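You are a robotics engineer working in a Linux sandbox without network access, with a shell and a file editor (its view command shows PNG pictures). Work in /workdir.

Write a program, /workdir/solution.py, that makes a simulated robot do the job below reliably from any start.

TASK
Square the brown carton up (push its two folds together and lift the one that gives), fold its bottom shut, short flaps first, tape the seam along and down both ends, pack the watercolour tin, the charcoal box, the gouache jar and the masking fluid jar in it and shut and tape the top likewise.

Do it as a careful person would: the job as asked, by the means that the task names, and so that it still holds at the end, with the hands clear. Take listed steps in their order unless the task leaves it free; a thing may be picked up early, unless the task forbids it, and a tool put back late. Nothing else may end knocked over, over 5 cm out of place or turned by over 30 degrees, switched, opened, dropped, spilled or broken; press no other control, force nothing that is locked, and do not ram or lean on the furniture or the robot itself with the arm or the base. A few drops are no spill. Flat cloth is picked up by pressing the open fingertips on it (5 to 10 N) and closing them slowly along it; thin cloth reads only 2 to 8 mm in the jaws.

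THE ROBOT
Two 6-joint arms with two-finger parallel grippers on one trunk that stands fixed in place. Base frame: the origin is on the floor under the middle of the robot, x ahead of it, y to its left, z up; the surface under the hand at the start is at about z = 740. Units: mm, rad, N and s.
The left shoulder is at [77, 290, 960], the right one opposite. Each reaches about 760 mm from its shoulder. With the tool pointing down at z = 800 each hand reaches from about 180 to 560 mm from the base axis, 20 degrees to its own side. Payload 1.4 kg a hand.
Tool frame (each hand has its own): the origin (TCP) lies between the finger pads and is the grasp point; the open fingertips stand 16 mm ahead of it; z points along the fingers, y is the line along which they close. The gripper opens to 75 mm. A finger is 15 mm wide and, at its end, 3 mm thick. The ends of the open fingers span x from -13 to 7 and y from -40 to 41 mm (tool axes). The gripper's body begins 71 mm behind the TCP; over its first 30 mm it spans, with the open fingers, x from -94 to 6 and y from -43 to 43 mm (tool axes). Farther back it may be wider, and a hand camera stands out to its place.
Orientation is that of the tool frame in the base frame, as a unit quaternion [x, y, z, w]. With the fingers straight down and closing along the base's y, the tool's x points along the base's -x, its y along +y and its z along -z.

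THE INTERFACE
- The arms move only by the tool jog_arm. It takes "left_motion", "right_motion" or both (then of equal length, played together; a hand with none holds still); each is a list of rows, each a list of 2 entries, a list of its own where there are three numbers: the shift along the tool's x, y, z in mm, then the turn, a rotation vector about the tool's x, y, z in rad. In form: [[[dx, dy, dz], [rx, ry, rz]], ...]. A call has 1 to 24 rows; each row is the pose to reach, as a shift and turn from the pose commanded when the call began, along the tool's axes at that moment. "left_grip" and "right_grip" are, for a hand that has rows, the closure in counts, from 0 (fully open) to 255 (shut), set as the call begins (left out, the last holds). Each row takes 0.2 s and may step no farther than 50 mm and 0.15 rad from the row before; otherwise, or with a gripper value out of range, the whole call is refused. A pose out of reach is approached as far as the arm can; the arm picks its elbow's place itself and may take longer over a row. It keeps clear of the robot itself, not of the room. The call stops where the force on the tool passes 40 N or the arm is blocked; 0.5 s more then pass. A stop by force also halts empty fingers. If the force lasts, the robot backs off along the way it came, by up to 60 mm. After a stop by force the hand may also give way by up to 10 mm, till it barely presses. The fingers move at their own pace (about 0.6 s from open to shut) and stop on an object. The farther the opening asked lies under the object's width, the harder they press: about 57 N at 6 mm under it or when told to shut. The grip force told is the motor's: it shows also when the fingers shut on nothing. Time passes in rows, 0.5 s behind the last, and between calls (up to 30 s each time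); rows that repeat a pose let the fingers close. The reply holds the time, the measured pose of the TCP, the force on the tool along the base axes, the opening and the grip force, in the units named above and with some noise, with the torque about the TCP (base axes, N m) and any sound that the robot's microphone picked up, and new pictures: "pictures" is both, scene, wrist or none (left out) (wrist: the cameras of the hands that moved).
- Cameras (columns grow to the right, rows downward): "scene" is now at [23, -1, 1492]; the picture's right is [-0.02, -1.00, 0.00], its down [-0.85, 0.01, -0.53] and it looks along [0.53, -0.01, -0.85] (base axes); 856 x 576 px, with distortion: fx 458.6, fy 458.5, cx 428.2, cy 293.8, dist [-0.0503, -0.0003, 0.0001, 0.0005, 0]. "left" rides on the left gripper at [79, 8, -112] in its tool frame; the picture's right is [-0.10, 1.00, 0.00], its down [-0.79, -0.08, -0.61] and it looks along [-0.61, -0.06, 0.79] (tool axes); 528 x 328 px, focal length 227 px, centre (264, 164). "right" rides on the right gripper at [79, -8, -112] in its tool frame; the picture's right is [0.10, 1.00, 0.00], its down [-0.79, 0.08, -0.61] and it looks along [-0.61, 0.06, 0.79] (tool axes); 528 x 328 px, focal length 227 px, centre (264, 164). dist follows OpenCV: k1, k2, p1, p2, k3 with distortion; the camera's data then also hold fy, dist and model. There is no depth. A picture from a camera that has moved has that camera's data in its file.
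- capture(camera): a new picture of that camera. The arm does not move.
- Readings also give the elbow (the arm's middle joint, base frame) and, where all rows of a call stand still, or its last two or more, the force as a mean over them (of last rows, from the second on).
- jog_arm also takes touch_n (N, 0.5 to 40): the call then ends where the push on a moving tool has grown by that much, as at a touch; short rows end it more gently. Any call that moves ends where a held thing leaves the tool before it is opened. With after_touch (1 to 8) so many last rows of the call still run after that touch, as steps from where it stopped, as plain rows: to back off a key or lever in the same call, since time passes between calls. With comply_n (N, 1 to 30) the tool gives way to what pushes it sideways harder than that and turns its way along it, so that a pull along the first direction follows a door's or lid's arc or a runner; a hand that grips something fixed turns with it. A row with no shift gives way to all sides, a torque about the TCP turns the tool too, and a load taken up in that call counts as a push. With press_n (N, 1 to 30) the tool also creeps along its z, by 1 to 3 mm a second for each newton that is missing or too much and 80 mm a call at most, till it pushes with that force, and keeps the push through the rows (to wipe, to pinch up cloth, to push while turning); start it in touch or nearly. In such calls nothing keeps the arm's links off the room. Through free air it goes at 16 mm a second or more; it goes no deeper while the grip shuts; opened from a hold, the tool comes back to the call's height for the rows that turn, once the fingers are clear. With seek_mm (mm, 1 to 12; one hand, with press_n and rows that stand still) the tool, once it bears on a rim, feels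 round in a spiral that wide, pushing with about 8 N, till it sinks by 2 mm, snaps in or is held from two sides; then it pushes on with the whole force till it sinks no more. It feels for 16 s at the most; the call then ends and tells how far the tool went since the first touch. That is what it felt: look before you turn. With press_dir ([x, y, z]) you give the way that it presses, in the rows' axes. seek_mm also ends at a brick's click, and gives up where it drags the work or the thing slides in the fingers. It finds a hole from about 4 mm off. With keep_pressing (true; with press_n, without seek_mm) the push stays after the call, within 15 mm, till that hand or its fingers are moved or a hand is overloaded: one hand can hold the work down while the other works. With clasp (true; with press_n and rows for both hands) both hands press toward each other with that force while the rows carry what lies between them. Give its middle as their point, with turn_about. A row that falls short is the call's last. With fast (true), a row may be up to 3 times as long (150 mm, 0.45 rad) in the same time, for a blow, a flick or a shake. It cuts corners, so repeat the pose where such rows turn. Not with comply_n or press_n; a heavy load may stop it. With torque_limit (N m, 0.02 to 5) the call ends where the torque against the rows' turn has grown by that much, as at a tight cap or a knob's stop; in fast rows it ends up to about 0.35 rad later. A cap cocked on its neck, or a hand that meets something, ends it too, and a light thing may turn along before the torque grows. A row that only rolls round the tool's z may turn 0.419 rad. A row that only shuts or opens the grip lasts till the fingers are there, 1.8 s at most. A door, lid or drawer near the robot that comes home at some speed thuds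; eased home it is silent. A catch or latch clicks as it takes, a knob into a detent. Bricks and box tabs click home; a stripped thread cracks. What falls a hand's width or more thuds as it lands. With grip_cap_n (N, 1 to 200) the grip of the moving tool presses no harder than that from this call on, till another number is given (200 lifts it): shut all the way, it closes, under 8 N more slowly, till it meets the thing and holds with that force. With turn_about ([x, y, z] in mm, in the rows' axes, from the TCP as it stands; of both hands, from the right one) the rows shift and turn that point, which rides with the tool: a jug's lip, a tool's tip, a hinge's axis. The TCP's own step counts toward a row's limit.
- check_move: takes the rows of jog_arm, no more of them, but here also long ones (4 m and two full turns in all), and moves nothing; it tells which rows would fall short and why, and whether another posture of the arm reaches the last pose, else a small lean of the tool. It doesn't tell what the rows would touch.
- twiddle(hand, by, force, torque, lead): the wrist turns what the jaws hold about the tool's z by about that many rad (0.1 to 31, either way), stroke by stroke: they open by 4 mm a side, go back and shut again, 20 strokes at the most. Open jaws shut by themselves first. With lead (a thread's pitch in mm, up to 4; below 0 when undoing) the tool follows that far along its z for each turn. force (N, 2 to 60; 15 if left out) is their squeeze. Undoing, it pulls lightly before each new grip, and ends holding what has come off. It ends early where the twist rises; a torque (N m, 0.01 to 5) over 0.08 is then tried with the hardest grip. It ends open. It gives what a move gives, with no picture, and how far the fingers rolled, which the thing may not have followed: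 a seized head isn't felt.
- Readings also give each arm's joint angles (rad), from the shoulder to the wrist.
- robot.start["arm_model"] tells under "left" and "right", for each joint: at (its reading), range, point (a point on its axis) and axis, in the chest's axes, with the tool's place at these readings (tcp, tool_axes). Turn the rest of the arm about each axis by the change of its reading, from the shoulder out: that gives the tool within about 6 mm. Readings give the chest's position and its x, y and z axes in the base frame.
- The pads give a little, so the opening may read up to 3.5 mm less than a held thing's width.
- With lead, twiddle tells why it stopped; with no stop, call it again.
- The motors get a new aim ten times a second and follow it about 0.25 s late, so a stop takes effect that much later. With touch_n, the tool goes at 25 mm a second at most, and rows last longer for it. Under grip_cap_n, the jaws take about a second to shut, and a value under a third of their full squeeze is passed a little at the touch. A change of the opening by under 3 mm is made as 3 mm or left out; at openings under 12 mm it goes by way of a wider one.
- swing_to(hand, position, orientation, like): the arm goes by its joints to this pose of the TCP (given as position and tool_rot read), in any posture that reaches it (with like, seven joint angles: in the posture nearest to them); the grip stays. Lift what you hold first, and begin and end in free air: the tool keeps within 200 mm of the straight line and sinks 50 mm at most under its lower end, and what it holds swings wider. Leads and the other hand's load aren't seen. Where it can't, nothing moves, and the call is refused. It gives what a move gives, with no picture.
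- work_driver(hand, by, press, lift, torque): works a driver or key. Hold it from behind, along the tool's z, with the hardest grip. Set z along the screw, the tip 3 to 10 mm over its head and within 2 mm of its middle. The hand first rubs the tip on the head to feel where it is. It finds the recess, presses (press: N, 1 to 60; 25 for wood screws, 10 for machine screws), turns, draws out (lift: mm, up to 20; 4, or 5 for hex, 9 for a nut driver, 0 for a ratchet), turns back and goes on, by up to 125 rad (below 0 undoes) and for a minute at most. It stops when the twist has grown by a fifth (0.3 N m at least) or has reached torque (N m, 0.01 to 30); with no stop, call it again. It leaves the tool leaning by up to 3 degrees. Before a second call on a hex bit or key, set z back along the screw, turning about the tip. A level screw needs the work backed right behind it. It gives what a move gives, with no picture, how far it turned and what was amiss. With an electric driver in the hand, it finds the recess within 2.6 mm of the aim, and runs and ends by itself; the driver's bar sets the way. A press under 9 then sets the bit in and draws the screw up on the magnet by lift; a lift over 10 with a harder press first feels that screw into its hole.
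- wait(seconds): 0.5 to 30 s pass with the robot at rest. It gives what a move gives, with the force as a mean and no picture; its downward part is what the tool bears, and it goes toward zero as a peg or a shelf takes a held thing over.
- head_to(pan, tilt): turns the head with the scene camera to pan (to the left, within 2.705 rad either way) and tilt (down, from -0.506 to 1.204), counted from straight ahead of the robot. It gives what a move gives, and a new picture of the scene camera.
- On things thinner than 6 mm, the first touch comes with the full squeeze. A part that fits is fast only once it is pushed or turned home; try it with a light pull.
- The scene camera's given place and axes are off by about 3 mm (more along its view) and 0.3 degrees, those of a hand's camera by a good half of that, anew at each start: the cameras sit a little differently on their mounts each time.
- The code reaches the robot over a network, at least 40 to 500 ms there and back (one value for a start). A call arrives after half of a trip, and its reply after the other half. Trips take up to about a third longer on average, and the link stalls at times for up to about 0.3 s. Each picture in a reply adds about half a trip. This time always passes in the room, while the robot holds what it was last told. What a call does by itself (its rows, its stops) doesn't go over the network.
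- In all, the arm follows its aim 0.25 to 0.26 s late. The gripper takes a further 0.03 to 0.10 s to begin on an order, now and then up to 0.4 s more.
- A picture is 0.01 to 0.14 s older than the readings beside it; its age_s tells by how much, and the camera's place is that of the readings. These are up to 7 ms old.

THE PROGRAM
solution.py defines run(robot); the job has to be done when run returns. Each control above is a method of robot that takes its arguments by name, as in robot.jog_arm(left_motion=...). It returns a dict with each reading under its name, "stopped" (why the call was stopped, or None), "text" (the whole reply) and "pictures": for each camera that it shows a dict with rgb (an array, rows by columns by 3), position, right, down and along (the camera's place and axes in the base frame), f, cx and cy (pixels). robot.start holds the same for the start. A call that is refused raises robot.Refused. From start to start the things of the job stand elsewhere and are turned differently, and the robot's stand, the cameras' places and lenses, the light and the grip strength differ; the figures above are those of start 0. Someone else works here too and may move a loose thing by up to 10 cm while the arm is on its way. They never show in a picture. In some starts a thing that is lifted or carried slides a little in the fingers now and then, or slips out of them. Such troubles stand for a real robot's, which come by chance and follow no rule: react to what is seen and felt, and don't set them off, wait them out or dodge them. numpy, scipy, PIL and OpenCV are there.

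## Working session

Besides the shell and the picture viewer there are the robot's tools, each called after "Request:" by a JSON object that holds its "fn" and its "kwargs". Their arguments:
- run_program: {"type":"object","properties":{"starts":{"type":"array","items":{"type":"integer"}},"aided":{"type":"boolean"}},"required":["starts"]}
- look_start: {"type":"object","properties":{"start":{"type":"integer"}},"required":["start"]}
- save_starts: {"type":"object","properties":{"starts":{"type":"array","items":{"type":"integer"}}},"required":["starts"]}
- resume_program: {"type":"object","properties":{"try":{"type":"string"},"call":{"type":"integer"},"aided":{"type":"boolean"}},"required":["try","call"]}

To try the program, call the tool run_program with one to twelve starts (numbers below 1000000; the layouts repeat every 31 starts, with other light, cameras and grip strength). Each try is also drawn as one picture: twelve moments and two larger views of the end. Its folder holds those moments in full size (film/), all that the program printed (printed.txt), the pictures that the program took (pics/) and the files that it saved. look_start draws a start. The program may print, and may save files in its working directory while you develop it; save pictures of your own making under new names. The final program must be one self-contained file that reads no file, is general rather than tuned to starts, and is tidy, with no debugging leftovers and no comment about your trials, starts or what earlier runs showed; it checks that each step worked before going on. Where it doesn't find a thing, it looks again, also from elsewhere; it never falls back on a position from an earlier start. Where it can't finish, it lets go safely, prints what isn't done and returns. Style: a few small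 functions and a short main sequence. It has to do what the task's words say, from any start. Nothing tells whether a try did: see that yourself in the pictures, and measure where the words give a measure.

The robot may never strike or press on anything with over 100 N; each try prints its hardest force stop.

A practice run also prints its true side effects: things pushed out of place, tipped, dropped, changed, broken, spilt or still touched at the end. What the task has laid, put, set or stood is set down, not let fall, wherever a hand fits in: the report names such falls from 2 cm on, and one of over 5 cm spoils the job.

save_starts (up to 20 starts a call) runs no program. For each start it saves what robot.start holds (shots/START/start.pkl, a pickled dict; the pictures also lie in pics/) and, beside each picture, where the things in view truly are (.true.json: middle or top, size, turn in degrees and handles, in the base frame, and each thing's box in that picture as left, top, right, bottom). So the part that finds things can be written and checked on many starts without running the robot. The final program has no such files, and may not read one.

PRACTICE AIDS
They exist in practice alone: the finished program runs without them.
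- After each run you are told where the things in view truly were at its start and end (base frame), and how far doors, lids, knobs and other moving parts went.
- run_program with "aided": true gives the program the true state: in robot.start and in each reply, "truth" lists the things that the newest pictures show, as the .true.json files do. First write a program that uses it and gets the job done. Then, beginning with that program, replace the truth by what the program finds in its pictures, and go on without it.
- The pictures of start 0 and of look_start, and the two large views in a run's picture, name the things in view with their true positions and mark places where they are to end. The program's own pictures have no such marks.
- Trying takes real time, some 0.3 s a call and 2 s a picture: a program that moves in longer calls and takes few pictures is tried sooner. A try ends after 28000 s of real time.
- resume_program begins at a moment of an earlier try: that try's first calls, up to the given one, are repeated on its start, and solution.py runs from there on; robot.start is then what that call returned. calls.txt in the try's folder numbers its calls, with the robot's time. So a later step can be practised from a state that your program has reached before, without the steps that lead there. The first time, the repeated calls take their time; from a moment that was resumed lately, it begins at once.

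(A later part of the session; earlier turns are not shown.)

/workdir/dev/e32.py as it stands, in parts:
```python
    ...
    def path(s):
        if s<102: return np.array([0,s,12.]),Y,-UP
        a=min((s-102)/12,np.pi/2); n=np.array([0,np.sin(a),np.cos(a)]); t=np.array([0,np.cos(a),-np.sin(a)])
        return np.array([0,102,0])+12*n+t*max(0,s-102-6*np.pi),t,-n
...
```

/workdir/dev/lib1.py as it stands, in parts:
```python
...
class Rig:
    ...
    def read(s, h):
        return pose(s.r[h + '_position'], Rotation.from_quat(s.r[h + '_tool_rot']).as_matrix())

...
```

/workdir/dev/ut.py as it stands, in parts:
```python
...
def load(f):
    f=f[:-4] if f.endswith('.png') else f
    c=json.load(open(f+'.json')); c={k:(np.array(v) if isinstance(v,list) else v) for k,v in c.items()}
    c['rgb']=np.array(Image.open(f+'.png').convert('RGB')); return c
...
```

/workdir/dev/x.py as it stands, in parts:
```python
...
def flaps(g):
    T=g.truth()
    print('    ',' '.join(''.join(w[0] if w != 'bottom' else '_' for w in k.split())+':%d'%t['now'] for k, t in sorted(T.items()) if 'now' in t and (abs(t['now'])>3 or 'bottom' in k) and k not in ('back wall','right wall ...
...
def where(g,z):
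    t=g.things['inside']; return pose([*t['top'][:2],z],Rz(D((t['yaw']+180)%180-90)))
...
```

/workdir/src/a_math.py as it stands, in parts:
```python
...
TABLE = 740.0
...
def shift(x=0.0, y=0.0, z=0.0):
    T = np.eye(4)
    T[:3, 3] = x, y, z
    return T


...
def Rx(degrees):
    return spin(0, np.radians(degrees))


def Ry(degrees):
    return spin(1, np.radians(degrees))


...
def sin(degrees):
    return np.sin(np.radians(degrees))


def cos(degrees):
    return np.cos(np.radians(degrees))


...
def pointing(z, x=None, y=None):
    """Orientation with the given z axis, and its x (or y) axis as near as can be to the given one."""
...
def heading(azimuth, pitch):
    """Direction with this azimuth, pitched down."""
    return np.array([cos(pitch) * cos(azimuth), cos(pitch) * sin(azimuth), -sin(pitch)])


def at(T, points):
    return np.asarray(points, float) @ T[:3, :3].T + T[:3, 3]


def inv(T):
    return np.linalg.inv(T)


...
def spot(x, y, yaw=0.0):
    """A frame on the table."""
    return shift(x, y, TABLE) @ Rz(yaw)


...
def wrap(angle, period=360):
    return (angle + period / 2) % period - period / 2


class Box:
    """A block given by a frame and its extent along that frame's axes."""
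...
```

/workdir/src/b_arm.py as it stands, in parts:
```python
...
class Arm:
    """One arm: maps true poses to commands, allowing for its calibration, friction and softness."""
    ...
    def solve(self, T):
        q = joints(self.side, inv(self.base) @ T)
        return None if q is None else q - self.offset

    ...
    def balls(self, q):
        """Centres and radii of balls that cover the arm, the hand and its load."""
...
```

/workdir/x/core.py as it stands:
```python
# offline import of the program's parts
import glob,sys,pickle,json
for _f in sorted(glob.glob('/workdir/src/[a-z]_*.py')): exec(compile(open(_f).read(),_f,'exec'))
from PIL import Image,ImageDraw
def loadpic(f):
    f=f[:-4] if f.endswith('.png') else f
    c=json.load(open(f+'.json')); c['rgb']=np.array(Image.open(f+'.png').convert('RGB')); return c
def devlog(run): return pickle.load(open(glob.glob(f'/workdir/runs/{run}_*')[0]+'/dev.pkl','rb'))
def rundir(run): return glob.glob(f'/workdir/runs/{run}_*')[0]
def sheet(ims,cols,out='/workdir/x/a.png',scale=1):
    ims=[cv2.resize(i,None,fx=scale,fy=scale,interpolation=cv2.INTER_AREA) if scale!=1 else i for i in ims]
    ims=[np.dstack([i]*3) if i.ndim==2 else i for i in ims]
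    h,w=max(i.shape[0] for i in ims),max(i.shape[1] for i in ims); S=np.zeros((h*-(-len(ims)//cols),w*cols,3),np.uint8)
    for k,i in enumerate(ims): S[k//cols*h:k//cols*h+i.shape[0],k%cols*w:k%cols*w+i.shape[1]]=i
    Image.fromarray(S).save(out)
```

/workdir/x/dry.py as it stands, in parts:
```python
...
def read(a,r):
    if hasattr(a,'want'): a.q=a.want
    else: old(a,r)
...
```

View /workdir/x/a.png

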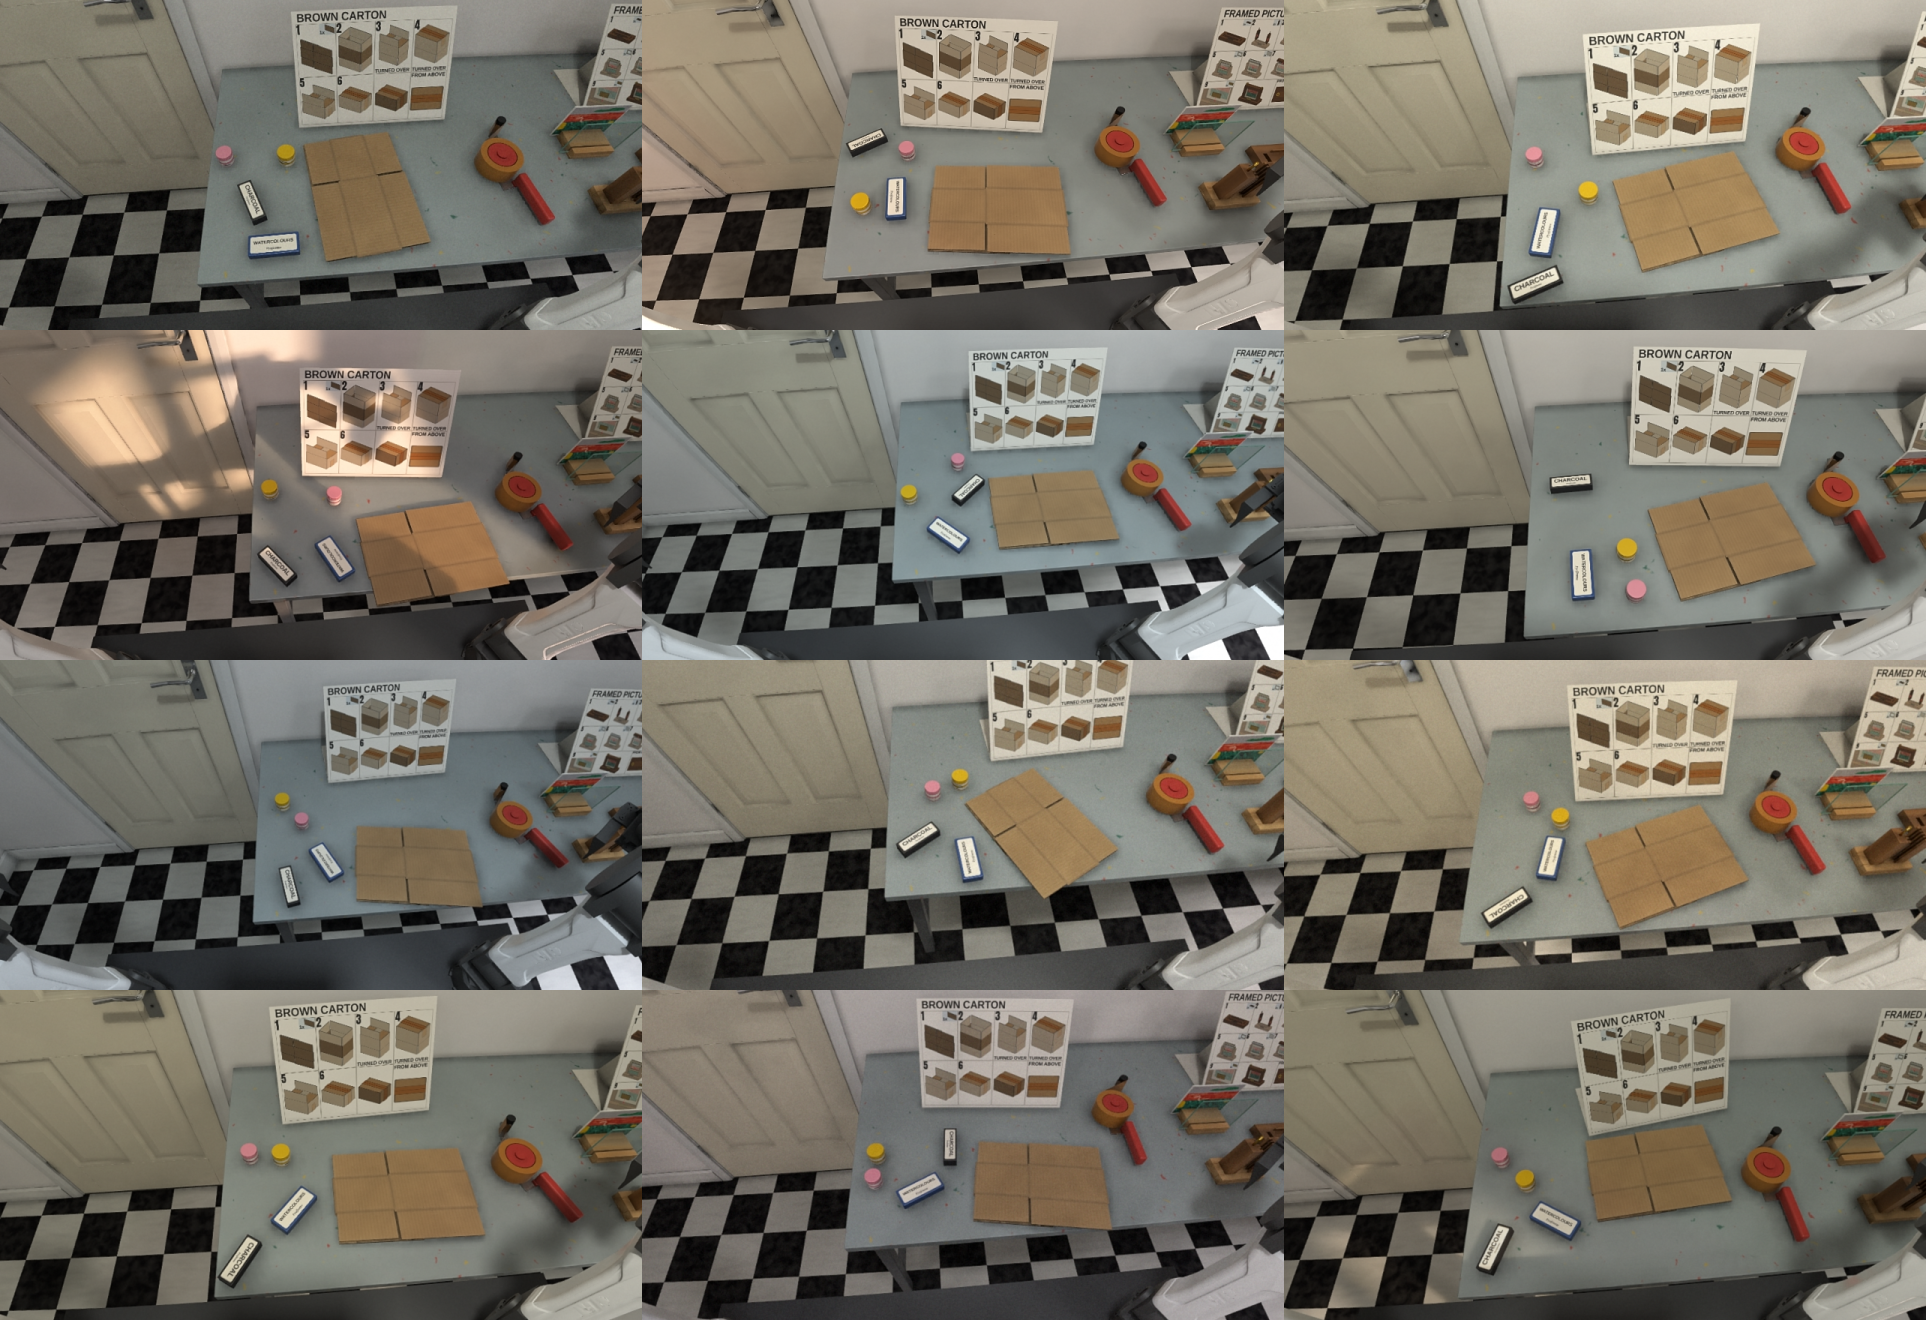

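```bash
cd /workdir/x; python3 - <<'E'
from core import *
import ast
sys.path.insert(0,'/workdir/dev'); import ut
ims=[]
def chroma(rgb):
    v=np.log(cv2.GaussianBlur(rgb.astype(np.float32),(0,0),.7)+6); return v[...,0]-v[...,2], v[...,1]-(v[...,0]+v[...,2])/2, v.mean(2)
F=[sorted(glob.glob(f'/workdir/runs/063_start{s}/pics/*scene.png'))[-1] for s in (3,7)]+[ '/workdir/runs/062_start1/pics/'+sorted(os.listdir('/workdir/runs/062_start1/pics'))[-1][:3]+'_scene.png']
for f in F:
    rgb=loadpic(f)['rgb'][60:500,200:856]; w,g,l=chroma(rgb)
    ims+= [rgb,cv2.applyColorMap(np.clip((w+.4)*160,0,255).astype(np.uint8),cv2.COLORMAP_TURBO)[...,::-1], cv2.applyColorMap(np.clip((g+.4)*320,0,255).astype(np.uint8),cv2.COLORMAP_TURBO)[...,::-1]]
sheet(ims,3,scale=1)
E
```

```text
(no output)
```

View /workdir/x/a.png

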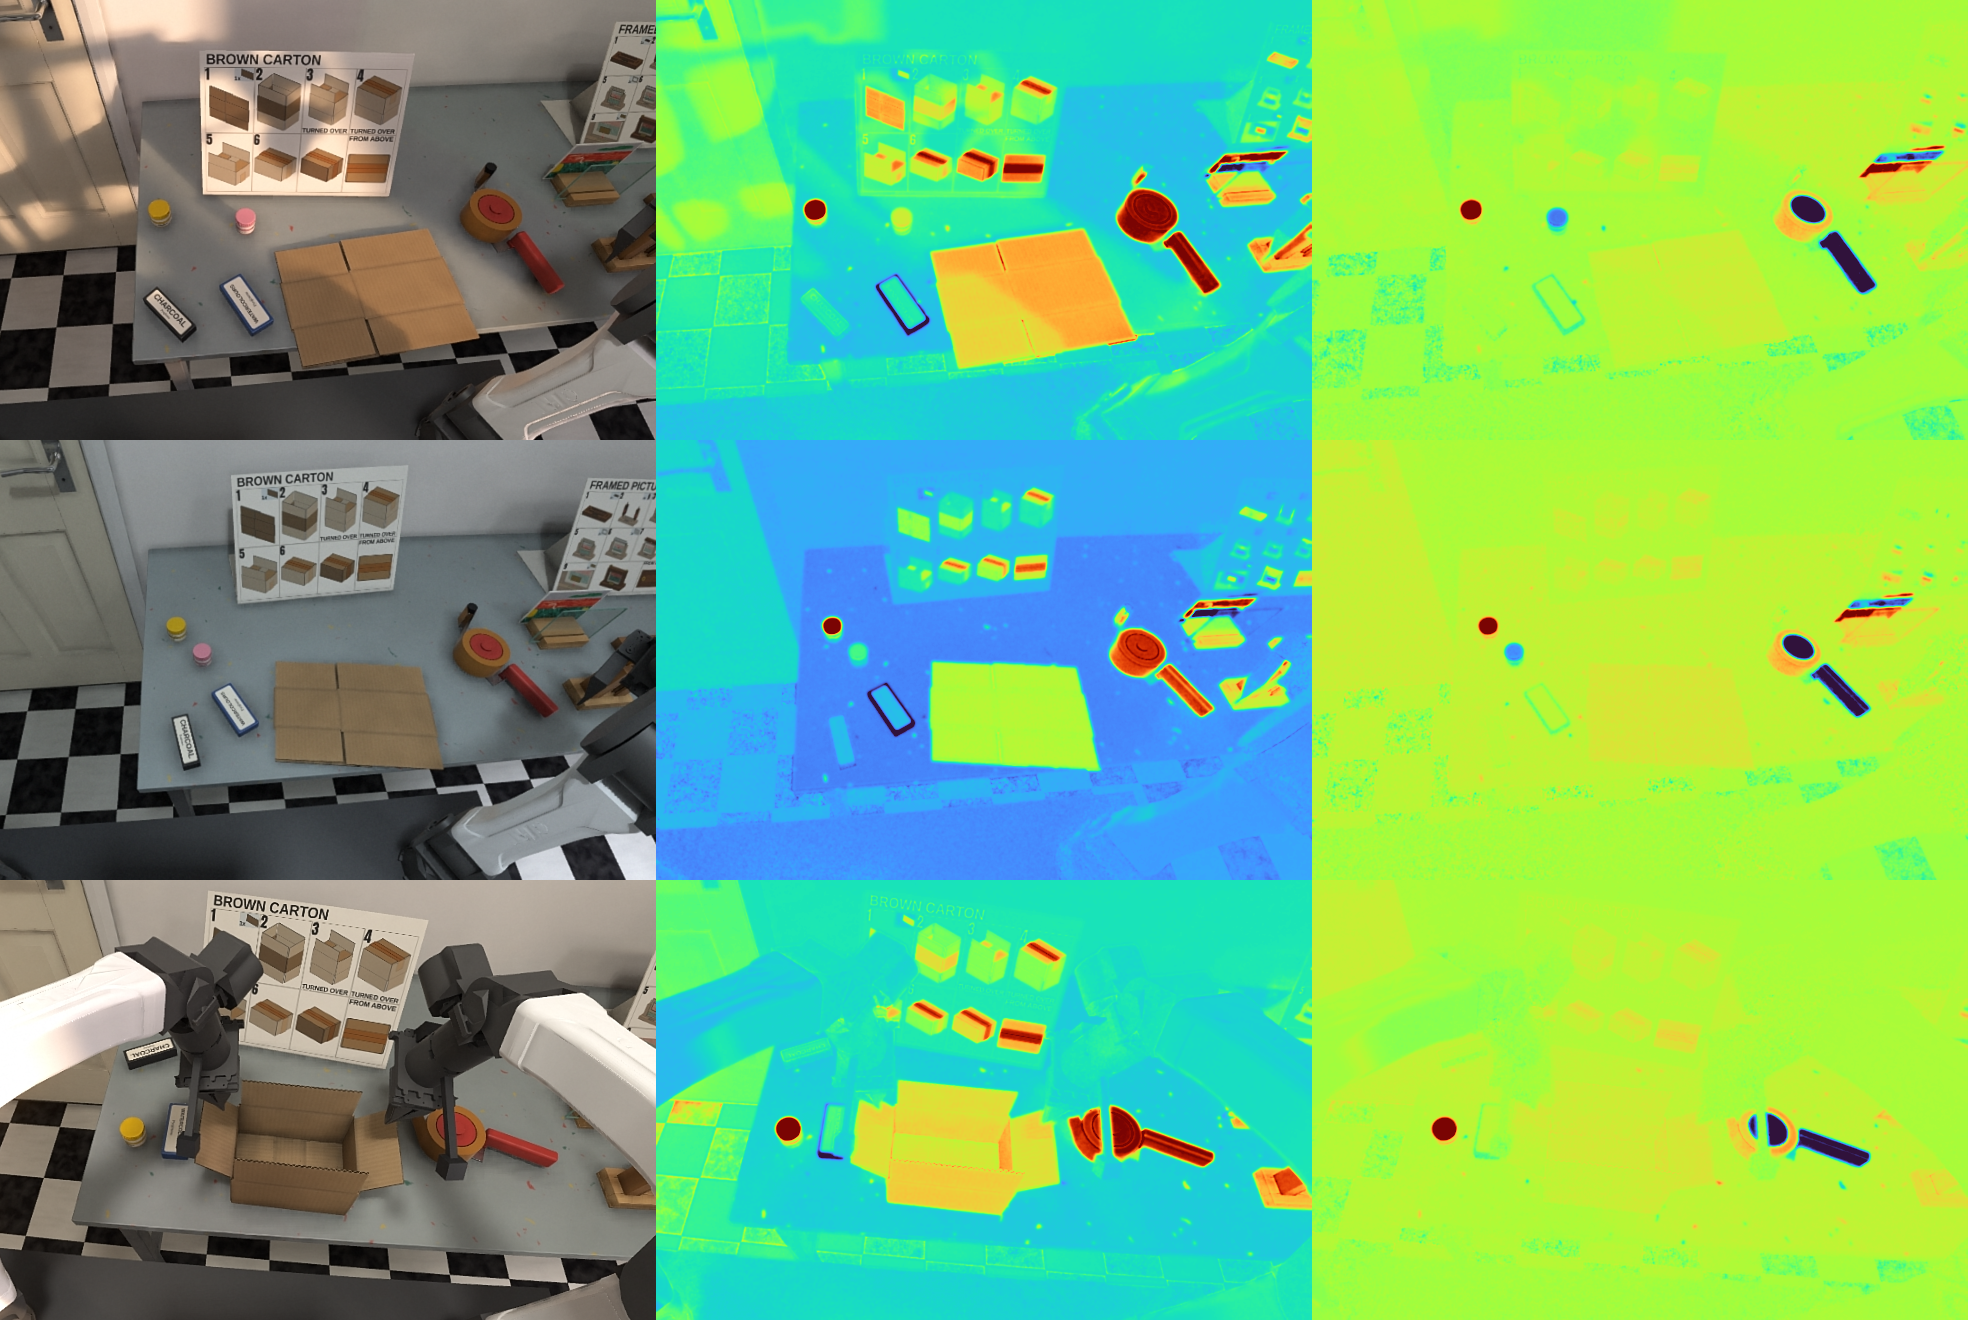

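```bash
cd /workdir/x; python3 - <<'E'
from core import *
ims=[]
for s in (1,3):
    for c in ('left','right'):
        F=sorted(glob.glob(f'/workdir/runs/063_start{s}/pics/*{c}.png'))[1:]
        ims+=[loadpic(f)['rgb'] for f in F[::2]]
sheet(ims,4,scale=.9)
E
grep -n "def \|h=\|7.5\|12.5" /workdir/dev/cal.py | head -20
```

```text
11:segs=[((100,-116,7.5),(100,116,7.5),(1,0,0)),((-240,-120,12.5),(-240,120,12.5),(-1,0,0))]
12:for s in(-1,1): segs+=[((-238,121*s,12.5),(-43,121*s,12.5),(0,s,0)),((-34,117*s,11.5),(96,117*s,7.5),(0,s,0))]
17:def cam(c,x):
```

View /workdir/x/a.png

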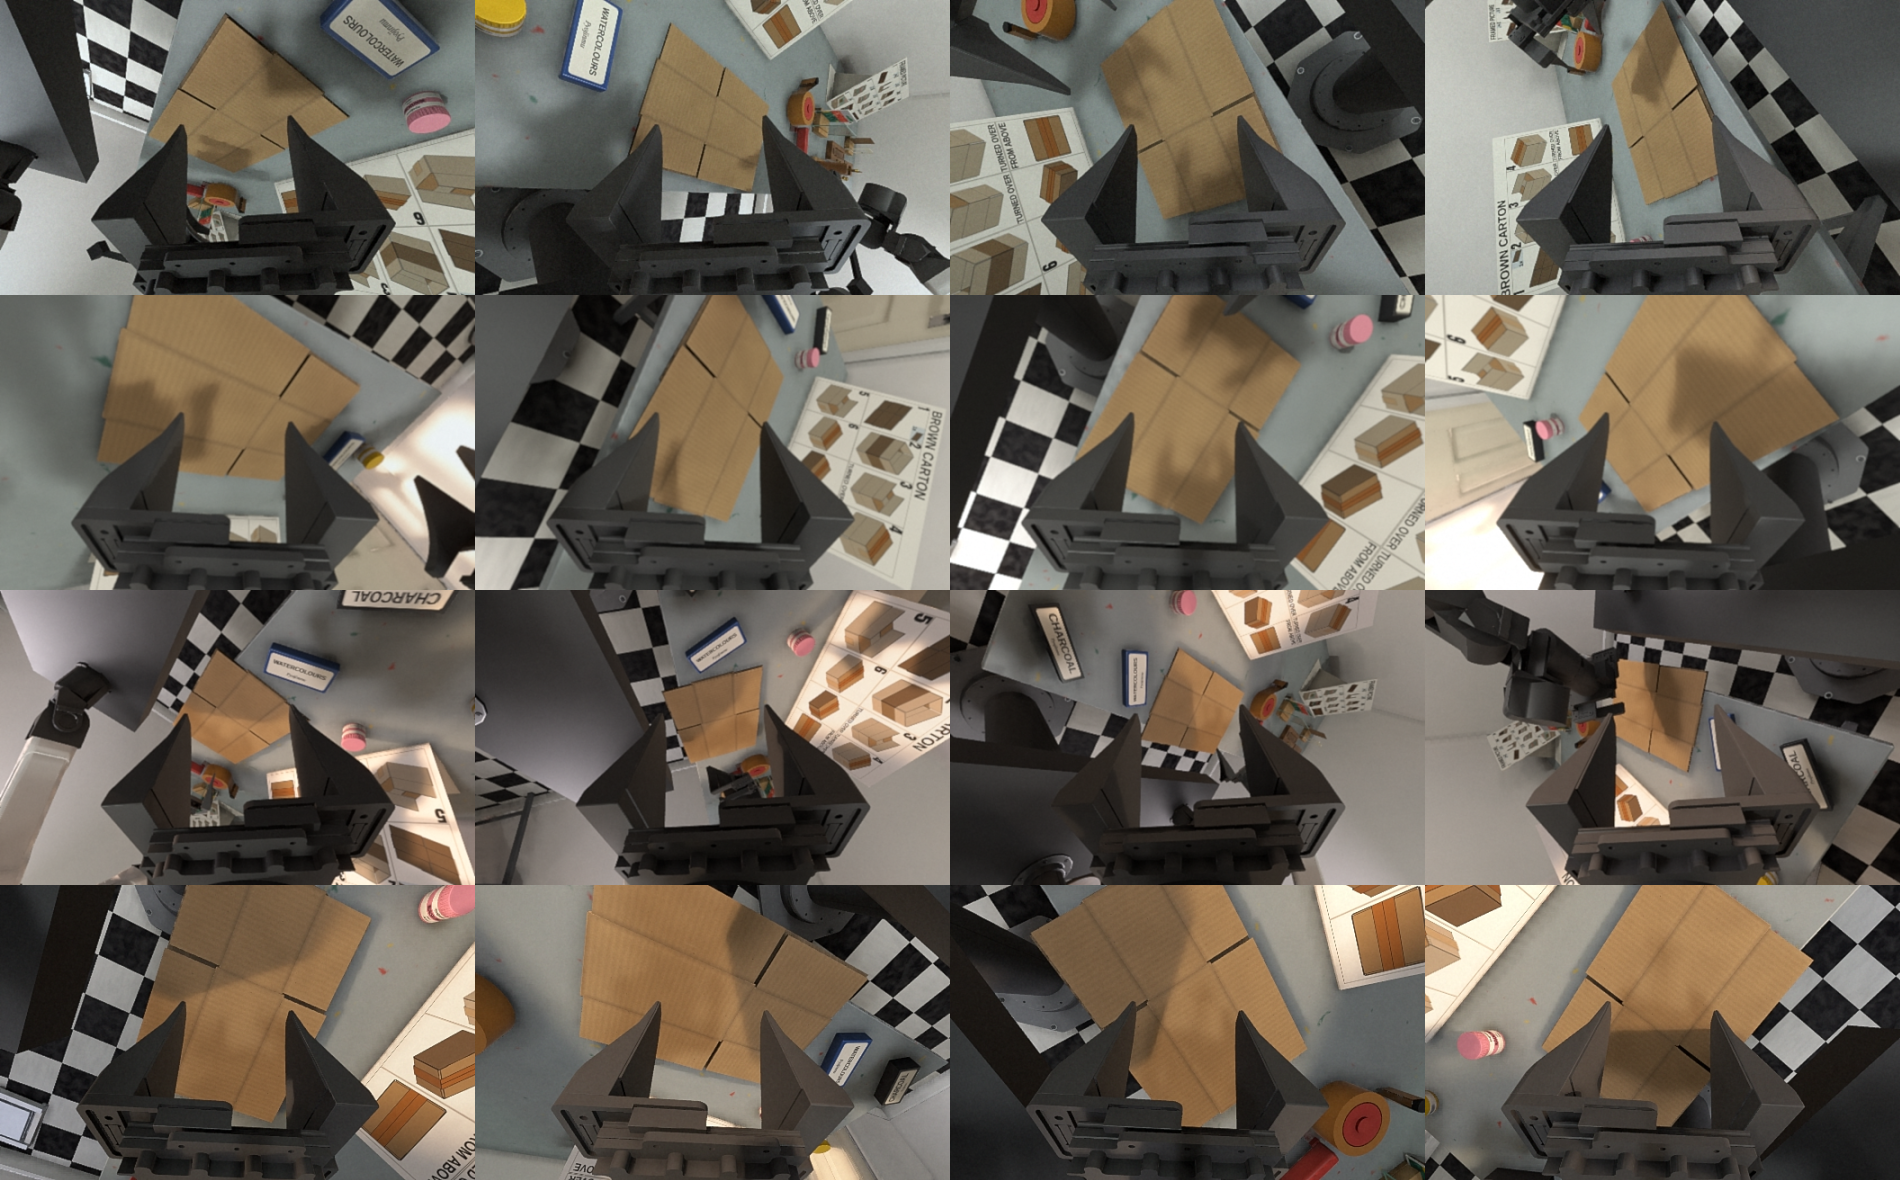

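```bash
cd /workdir/src
cat > d_view.py <<'E'
# ---------------------------------------------------------------- seeing

def camera_of(picture):
    T = shift(*picture["position"])
    T[:3, :3] = np.column_stack([picture["right"], picture["down"], picture["along"]])
    return T


class View:
    """A picture, with its camera's pose and its colours as seen against the table's."""

    def __init__(self, picture, camera, arms, tint=None):
        self.lens = {key: picture[key] for key in ("f", "fy", "cx", "cy", "dist") if picture.get(key) is not None}
        self.camera = camera
        red, green, blue = np.moveaxis(np.log(cv2.GaussianBlur(np.float32(picture["rgb"]), (0, 0), 0.6) + 6), -1, 0)
        warm, greenish = red - blue, green - (red + blue) / 2
        self.hidden = np.zeros(warm.shape, np.uint8)
        for arm in arms:
            self.hide(*arm.balls(arm.q))
        self.tint = self.table_tint(warm, greenish) if tint is None else tint
        warm, greenish, light = warm - self.tint[0], greenish - self.tint[1], (red + green + blue) / 3
        self.colours = {"card": np.clip((warm - 0.16) / 0.4, 0, 1) * (greenish > -0.12),
                        "tape": np.clip((warm - 0.85) / 0.3, 0, 1),
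                        "not blue": np.clip(warm, -0.6, 0) / 0.5,
                        "light": light / 0.9,
                        "paper": light / 0.6 + np.clip(warm, 0, 0.25) / 0.4,
                        "yellow": np.clip((greenish - 0.12) / 0.25, 0, 1),
                        "pink": np.clip((-greenish - 0.04) / 0.12, 0, 1) * (warm < 0.95),
                        "red": np.clip((-greenish - 0.05) / 0.3, 0, 1)}

    def table_tint(self, warm, greenish):
        points = np.stack([*np.mgrid[380:600:10, -600:120:10], np.full((22, 72), TABLE)], -1)
        pixels = self.project(points)[self.visible(self.project(points))]
        warm, greenish = self.sample(warm, pixels), self.sample(greenish, pixels)
        bare = warm < np.percentile(warm, 30)
        return np.median(warm[bare]), np.median(greenish[bare])

    def project(self, points, camera=None):
        local = at(inv(self.camera if camera is None else camera), points)
        depth = np.maximum(local[..., 2], 10)
        x, y = np.clip(local[..., 0] / depth, -20, 20), np.clip(local[..., 1] / depth, -20, 20)
        k1, k2, p1, p2, k3 = self.lens.get("dist", np.zeros(5))
        r = np.minimum(x * x + y * y, 2.5)
        gain = 1 + r * (k1 + r * (k2 + r * k3))
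        x, y = x * gain + 2 * p1 * x * y + p2 * (r + 2 * x * x), y * gain + p1 * (r + 2 * y * y) + 2 * p2 * x * y
        f = self.lens["f"]
        return np.stack([self.lens["cx"] + f * x, self.lens["cy"] + self.lens.get("fy", f) * y], -1) - 0.5

    def hide(self, centres, radii):
        around = np.array([(cos(a), sin(a), 0) for a in range(0, 360, 30)])
        for centre, radius in zip(centres, radii):
            sight = centre - self.camera[:3, 3]
            if sight @ self.camera[:3, 2] > radius + 5:
                rim = centre + 1.1 * radius * at(pointing(sight, x=self.camera[:3, 0]), around)
                cv2.fillConvexPoly(self.hidden, cv2.convexHull(np.int32(self.project(rim))), 1)

    @staticmethod
    def sample(image, pixels):
        grid = np.float32(pixels).reshape(len(pixels), -1, 2)
        values = cv2.remap(image, grid, None, cv2.INTER_LINEAR, borderMode=cv2.BORDER_REPLICATE)
        return values.reshape(pixels.shape[:-1])

    def visible(self, pixels):
        inside = ((pixels > 2) & (pixels < np.array(self.hidden.shape[::-1]) - 3)).all(-1)
        return inside & (self.sample(self.hidden, pixels) == 0)

    def plan_view(self, colour, xs, ys, height):
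        """The colour as it lies on a level plane (rows along x), and where that is in sight."""
        points = np.stack(np.broadcast_arrays(xs[:, None], ys[None], height), -1)
        pixels = self.project(points)
        return self.sample(self.colours[colour], pixels), self.visible(pixels)


def outline(view, camera, parts):
    """Places on the silhouette of convex parts: two corners' numbers, a share between them, the outward normal."""
    first, hulls, places = 0, [], []
    for part in parts:
        pixels = np.float32(view.project(part, camera))
        order = cv2.convexHull(pixels, returnPoints=False)[:, 0]
        along = np.roll(pixels[order], -1, 0) - pixels[order]
        lengths = np.linalg.norm(along, axis=1) + 1e-6
        normals = along[:, ::-1] * [1, -1] / lengths[:, None]
        hulls.append((normals, (normals * pixels[order]).sum(1)))
        for i, j, length, normal in zip(order, np.roll(order, -1), lengths, normals):
            count = int(min(length / 5 + (0.6 if len(part) > 8 else 0), 30))
            places += [(first + i, first + j, (k + 0.5) / count, *normal) for k in range(count)]
        first += len(part)
    places = np.array(places).reshape(-1, 5)
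    outside = view.project(points_at(parts, places), camera) + 1.5 * places[:, 3:]
    covered = np.any([(outside @ normals.T < offsets).all(1) for normals, offsets in hulls], 0)
    return places[~covered]


def points_at(parts, places):
    corners, share = np.vstack(parts), places[:, 2:3]
    return corners[places[:, 0].astype(int)] * (1 - share) + corners[places[:, 1].astype(int)] * share


def edges(view, camera, parts, colour, reach):
    """Seek the colour's edge near the silhouette. Gives the places in sight, the edge's pixels and where it shows."""
    places = outline(view, camera, parts)
    pixels = view.project(points_at(parts, places), camera)
    if len(places):
        seen = view.visible(pixels)
        places, pixels = places[seen], pixels[seen]
    if not len(places):
        return places, pixels, np.zeros(0, bool)
    offsets = np.arange(-reach - 2.5, reach + 2.6, 0.5)
    profile = view.sample(view.colours[colour], pixels[:, None] + offsets[:, None] * places[:, None, 3:])
    step = sum(profile[:, 5 - k:-5 - k] - profile[:, 5 + k:profile.shape[1] - 5 + k] for k in (2, 3, 4)) / 3
    offsets = offsets[5:-5]
    best = (np.minimum(step, 1.5) - 0.3 * np.abs(offsets) / reach).argmax(1)
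    weights = np.maximum(step, 0) ** 3 * (np.abs(offsets - offsets[best, None]) <= 2) + 1e-9
    found = pixels + ((weights * offsets).sum(1) / weights.sum(1))[:, None] * places[:, 3:]
    return places, found, (step[np.arange(len(best)), best] > 0.4) & view.visible(found)


def fit(scene, guess, spread, reaches):
    """Adjust numbers till silhouettes lie on their edges. scene(numbers) lists (view, camera, parts, colour).

    Gives the numbers and, for each entry of the scene, how many places match and how many are in sight."""
    guess, spread = np.array(guess, float), np.array(spread, float)
    numbers, free = guess.copy(), np.flatnonzero(spread)
    for reach in reaches:
        matches = [edges(*entry, reach) for entry in scene(numbers)]

        def misses(values):
            return [((view.project(points_at(parts, places[good]), camera) - found[good]) * places[good, 3:]).sum(1)
                    for (view, camera, parts, _), (places, found, good) in zip(scene(values), matches)]

        miss = np.concatenate(misses(numbers))
        slopes = np.array([np.concatenate(misses(numbers + 0.01 * spread[i] * (np.arange(len(guess)) == i))) - miss
                           for i in free]).T / 0.01
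        change = np.zeros(len(free))
        for scale in np.geomspace(reach, max(0.7, reach / 8), 6):
            weighted = slopes.T * 0.25 / (1 + ((miss + slopes @ change) / scale) ** 2)
            change = np.linalg.solve(weighted @ slopes + np.eye(len(free)),
                                     -weighted @ miss - (numbers - guess)[free] / spread[free])
        numbers[free] += change * spread[free]
    return numbers, [((np.abs(m) < 2).sum(), len(match[0])) for m, match in zip(misses(numbers), matches)]


def search(view, thing, yaws, reach=None):
    """Slide and turn the thing's silhouette over the table; gives the best x, y and yaw."""
    eye, cell = view.camera[:3, 3], thing.blur / 2
    state = thing.state.copy()
    level = np.vstack(thing.parts(state))[:, 2].mean()
    low, high = np.array(thing.region) if reach is None else (state[:2] - reach, state[:2] + reach)
    stencils = []
    for state[2] in yaws:
        stencils.append([((eye + (p - eye) * ((level - eye[2]) / (p[:, 2:] - eye[2])))[:, :2] - state[:2]) / cell
                         for p in thing.parts(state)])
    half = int(min(max(np.abs(np.vstack(s)).max() for s in stencils), 200)) + 6
    xs, ys = (np.arange(a - half * cell, b + (half + 1) * cell, cell) for a, b in zip(low, high))
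    image, seen = view.plan_view(thing.colour, xs, ys, level)
    filled = cv2.GaussianBlur(image * seen, (0, 0), 4) / (cv2.GaussianBlur(np.float32(seen), (0, 0), 4) + 1e-3)
    image = np.where(seen, image, filled)
    best = []
    for yaw, polygons in zip(yaws, stencils):
        mask = np.zeros((2 * half + 1,) * 2, np.float32)
        for polygon in polygons:
            cv2.fillConvexPoly(mask, cv2.convexHull(np.int32((polygon[:, ::-1] + half) * 16)), 1, shift=4)
        mask -= cv2.GaussianBlur(mask, (0, 0), 2)
        score = cv2.matchTemplate(image, mask / np.abs(mask).sum(), cv2.TM_CCORR)
        i, j = np.unravel_index(score.argmax(), score.shape)
        best.append((score[i, j], xs[i + half], ys[j + half], yaw))
    return max(best)[1:]


E
cat > e_things.py <<'E'
# ---------------------------------------------------------------- the things on the table

def ring(x, y, z, radius):
    return np.array([(x + radius * cos(a), y + radius * sin(a), z) for a in range(0, 360, 20)])


def patch(xs, ys, z):
    return np.array([(x, y, z) for x in xs for y in ys], float)


class Thing:
    """Something on the table: its state begins with x, y and yaw; its marks are convex parts of one colour."""

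    region = (200, -700), (760, 400)

    def __init__(self, colour, marks, blocks, period, blur):
        self.colour, self.marks, self.blocks, self.period, self.blur = colour, marks, blocks, period, blur
        self.state = np.array([450.0, -100, 0])
        self.spread = [20, 20, 10 if period else 0]

    @property
    def frame(self):
        return spot(*self.state[:3])

    def parts(self, state):
        return [at(spot(*state[:3]), mark) for mark in self.marks]

    def boxes(self):
        return [Box(self.frame, *block) for block in self.blocks]


class Item(Thing):
    """A thing to pack. Its length lies along its x; a jar has no period."""

    def __init__(self, length, width, height, colour, label=None):
        mark = patch((-label[0] / 2, label[0] / 2), (-label[1] / 2, label[1] / 2), height) if label else None
        marks = [mark] if label else [np.vstack([ring(0, 0, z, width / 2) for z in (height - LID, height)])]
        block = (-length / 2, length / 2), (-width / 2, width / 2), (0, height)
        super().__init__(colour, marks, [block], 180 if label else 0, 4)
        self.length, self.width, self.height = length, width, height


class Carton(Thing):
    """State: x, y, yaw, the angle between its walls, and how far the flaps at its near or upper end are folded in:
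    the short one at +y, the short one at -y, the long one at +x (or on top) and the other long one."""

    LENGTH, WIDTH, FLAP, BOARD = 200, 140, 70, 3.6

    def __init__(self):
        super().__init__("card", [], [], 180, 10)
        self.state = np.array([450.0, -200, 0, 2, 0, 0, 0, 0])
        self.spread = [20, 20, 10, 0, 0, 0, 0, 0]
        self.standing = self.sealed = False

    def panels(self, state):
        """Walls and flaps. Lying, the tube's axis is the carton's x; standing, its z."""
        side = self.WIDTH * np.array([-cos(state[3]), sin(state[3])])
        b = -(side + [self.LENGTH, 0]) / 2
        a, c, d = b + [self.LENGTH, 0], b + side, -b
        walls = (a, d, 47, state[4]), (c, b, 47, state[5]), (d, c, 51, state[6]), (b, a, 51, state[7])
        half, panels = self.BOARD / 2, []
        for start, end, hinge, fold in walls:
            length = np.linalg.norm(end - start)
            wall = shift(0, *start) @ Rx(np.degrees(np.arctan2(*(end - start)[::-1]))) @ shift(z=-half)
            flap = (0, self.FLAP), (2, length - 2), (-half, half)
            panels += [(wall, (-hinge, hinge), (0, length), (-half, half)),
                       (wall @ shift(-hinge) @ Ry(180 + fold), *flap),
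                       (wall @ shift(hinge) @ Ry(-90 * self.sealed), *flap)]
        height = (53 if self.sealed else 121) if self.standing else -b[1] + self.BOARD
        frame = spot(*state[:3]) @ shift(z=height) @ Ry(90 * self.standing)
        return [Box(frame @ T, *extent) for T, *extent in panels]

    def parts(self, state):
        return [panel.corners() for panel in self.panels(state)]

    def boxes(self):
        return self.panels(self.state)


LID = 12
ROLLER = np.array([141.5, -50.5, 29])


def the_things():
    gun = Thing("red", [ring(36, 7.5, 56, 37), Box(np.eye(4), (-153, -30), (-28, -6), (12, 46)).corners()],
                [((-20, 92), (-48, 63), (0, 58)), ((-155, -20), (-29, -5), (0, 47)), ((60, 155), (-64, -15), (0, 58))],
                360, 8)
    leaflet = Thing("paper", [np.vstack([patch([0], (-210, 210), 0), patch([100], (-210, 210), 265)])], [], 360, 10)
    return {"carton": Carton(), "gun": gun, "leaflet": leaflet,
            "watercolour tin": Item(115, 50, 22, "not blue", (105, 42)),
            "charcoal box": Item(110, 36, 26, "light", (100, 28)),
            "gouache jar": Item(45, 45, 42, "yellow"),
            "masking fluid jar": Item(41, 41, 42, "pink")}


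E
cd ../x; cat >> core.py <<'E'
SURVEY=(0,1,2,3,4,5,7,8,10,12,14,19)
def truths(log):
    T={}
    for l in log:
        for t in l[3].get('truth',[]): T[t['name'].replace('brown carton ','')]=t
    return T
def true_states(T):
    o={}
    t=T['inside']; m=np.array([*t['top'][:2],0.])+45*heading(t['yaw']+90,0)+70*heading(t['yaw'],0); o['carton']=[m[0],m[1],t['yaw']+90]
    for k,n,d in (('gun','red tape gun',0),('watercolour tin',)*2+(90,),('charcoal box',)*2+(90,),('gouache jar',)*2+(0,),('masking fluid jar',)*2+(0,),('leaflet','carton leaflet',90)):
        if n in T: o[k]=[*T[n]['centre'][:2],T[n]['yaw']+d]
    return o
def draw(rgb,view,camera,parts,colour=None,k=1):
    places=outline(view,camera,parts)
    for p in view.project(points_at(parts,places),camera): cv2.circle(rgb,tuple(np.int32((p+.5)*k)),1,(0,255,0),-1)
def arms_at(reading):
    arms=Arm('left'),Arm('right')
    for a in arms: a.read(reading)
    return arms
def survey(s,run='063'):
    d=f'/workdir/runs/{run}_start{s}'; log=pickle.load(open(d+'/dev.pkl','rb'))['log']; out=[]; last=None
    for n,name,kw,r in log:
        if 'left_width' in r: last=r
        for f in glob.glob(f'{d}/pics/{n:03d}_*.png'): out.append((f.split('_')[-1][:-4],loadpic(f),last))
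    return out,truths(log)
E
cat > v1.py <<'E'
from core import *
import time
ims=[]
for s in SURVEY:
    P,T=survey(s); tr=true_states(T); _,pic,r=P[0]
    t0=time.time()
    v=View(pic,camera_of(pic),arms_at(r)); th=the_things(); o=f'{s:2d}'
    rgb=cv2.resize(pic['rgb'],None,fx=2,fy=2)
    for k,t in th.items():
        if k=='leaflet': t.state[:2]=650,-200; t.region=(520,-450),(850,0); yaws=np.arange(-20,21,2)
        else: yaws=np.arange(0,t.period or 1,4)
        if k=='gun': t.state[1]=-500
        t.state[:3]=search(v,t,yaws)
        t.state,q=fit(lambda x:[(v,v.camera,t.parts(x),t.colour)],t.state,t.spread,(6,4,3))
        e=t.state[:3]-tr.get(k,[np.nan]*3); e[2]=wrap(e[2],t.period) if t.period else 0
        o+=' | %s %4.0f%4.0f%4.0f %d/%d'%(k[:3],*e,*q[0])
        draw(rgb,v,v.camera,t.parts(t.state),k=2)
    print(o,'%.1fs'%(time.time()-t0),np.round(v.tint,2)); ims.append(rgb[120:1000,450:1712])
sheet([ims[i] for i in (0,3,6,11)],2,scale=.75)
E
python3 v1.py
```

```text
 0 | car   -3  -5   1 159/172 | gun   -4  -4   2 54/56 | lea  nan nan nan 73/114 | wat   -3  -3   0 32/32 | cha -218 147  67 19/30 | gou   -3  -4   0 20/20 | mas   -1  -3   0 17/20 0.5s [-0.   0.1]
 1 | car    4  -2   2 157/179 | gun    7  -5   1 47/48 | lea  -83  12   1 74/112 | wat    4   0   0 23/26 | cha -397-898   1 1/3 | gou    4   1   0 20/20 | mas    7   1   0 18/20 0.4s [0.1 0. ]
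 2 | car    1  -3   0 191/191 | gun    2  -1   1 52/53 | lea  -90  -3  -0 65/116 | wat    1  -1   0 31/31 | cha  -26-737  -6 0/11 | gou    1  -2   0 20/20 | mas    2  -1   0 19/20 0.5s [0.  0.1]
 3 | car    0  -4  -0 171/185 | gun    3   1   2 44/49 | lea  -93   8   1 72/111 | wat    0  -3  -0 28/28 | cha   -0  -3   0 25/25 | gou   -1  -2   0 20/20 | mas    1  -2   0 18/20 0.5s [0.1 0. ]
 4 | car   -5   3   0 146/157 | gun   -8  13   1 46/46 | lea -103   4  -0 69/108 | wat   -4   2  -1 22/25 | cha -346-546 -29 1/10 | gou   -5   0   0 20/20 | mas   -6   1   0 17/20 0.5s [-0.1  0. ]
 5 | car   -7  -1  -1 187/192 | gun   -8   7   0 49/60 | lea -100   7  -0 72/117 | wat   -9 -48  -1 11/31 | cha -365-659  12 0/11 | gou   -5  -1   0 20/20 | mas   -5  -0   0 20/20 0.5s [-0.  0.]
 7 | car    2  -3   1 160/163 | gun    3  -1   1 44/47 | lea  -86  -3  -1 68/106 | wat    2  -0  -1 21/24 | cha -123-423  78 15/24 | gou    7   1   0 20/20 | mas    7   0   0 18/20 0.5s [-0.1  0. ]
 8 | car    6   1   2 157/170 | gun    8   5   1 48/49 | lea  -86  -0   0 76/114 | wat    3   0   1 25/28 | cha -256-743  -7 2/10 | gou    4   1   0 20/20 | mas    5   1   0 19/20 0.5s [-0.  0.]
10 | car   -3  -2  -0 187/187 | gun   -4  -1   1 49/52 | lea  -94  -1  -0 71/114 | wat   -2  -1  -0 24/28 | cha  -84-881 -11 1/9 | gou   -1  -2   0 20/20 | mas    1  -2   0 19/20 0.5s [0.1 0.1]
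12 | car   -3   3  -0 188/188 | gun   -5   8   1 53/60 | lea  -96  -3  -0 72/116 | wat   -2   2  -1 30/30 | cha  -57-763 -42 0/10 | gou   -2   2   0 20/20 | mas   -1   2   0 19/20 0.5s [0.  0.1]
14 | car    1   2   2 164/172 | gun    0   7   1 42/45 | lea  -93  11   0 73/112 | wat   -1   2   0 19/27 | cha -318-690 -68 2/10 | gou   -1   3   0 20/20 | mas    1   3   0 16/20 0.4s [-0.  0.]
19 | car   -7  -2   0 172/173 | gun   -6   4   1 49/59 | lea -101 -15  -0 64/115 | wat   -6  -4  -1 30/30 | cha  -87-840 -55 0/10 | gou   -7  -5   0 20/20 | mas   -6  -5   0 15/20 0.4s [0.  0.1]
```

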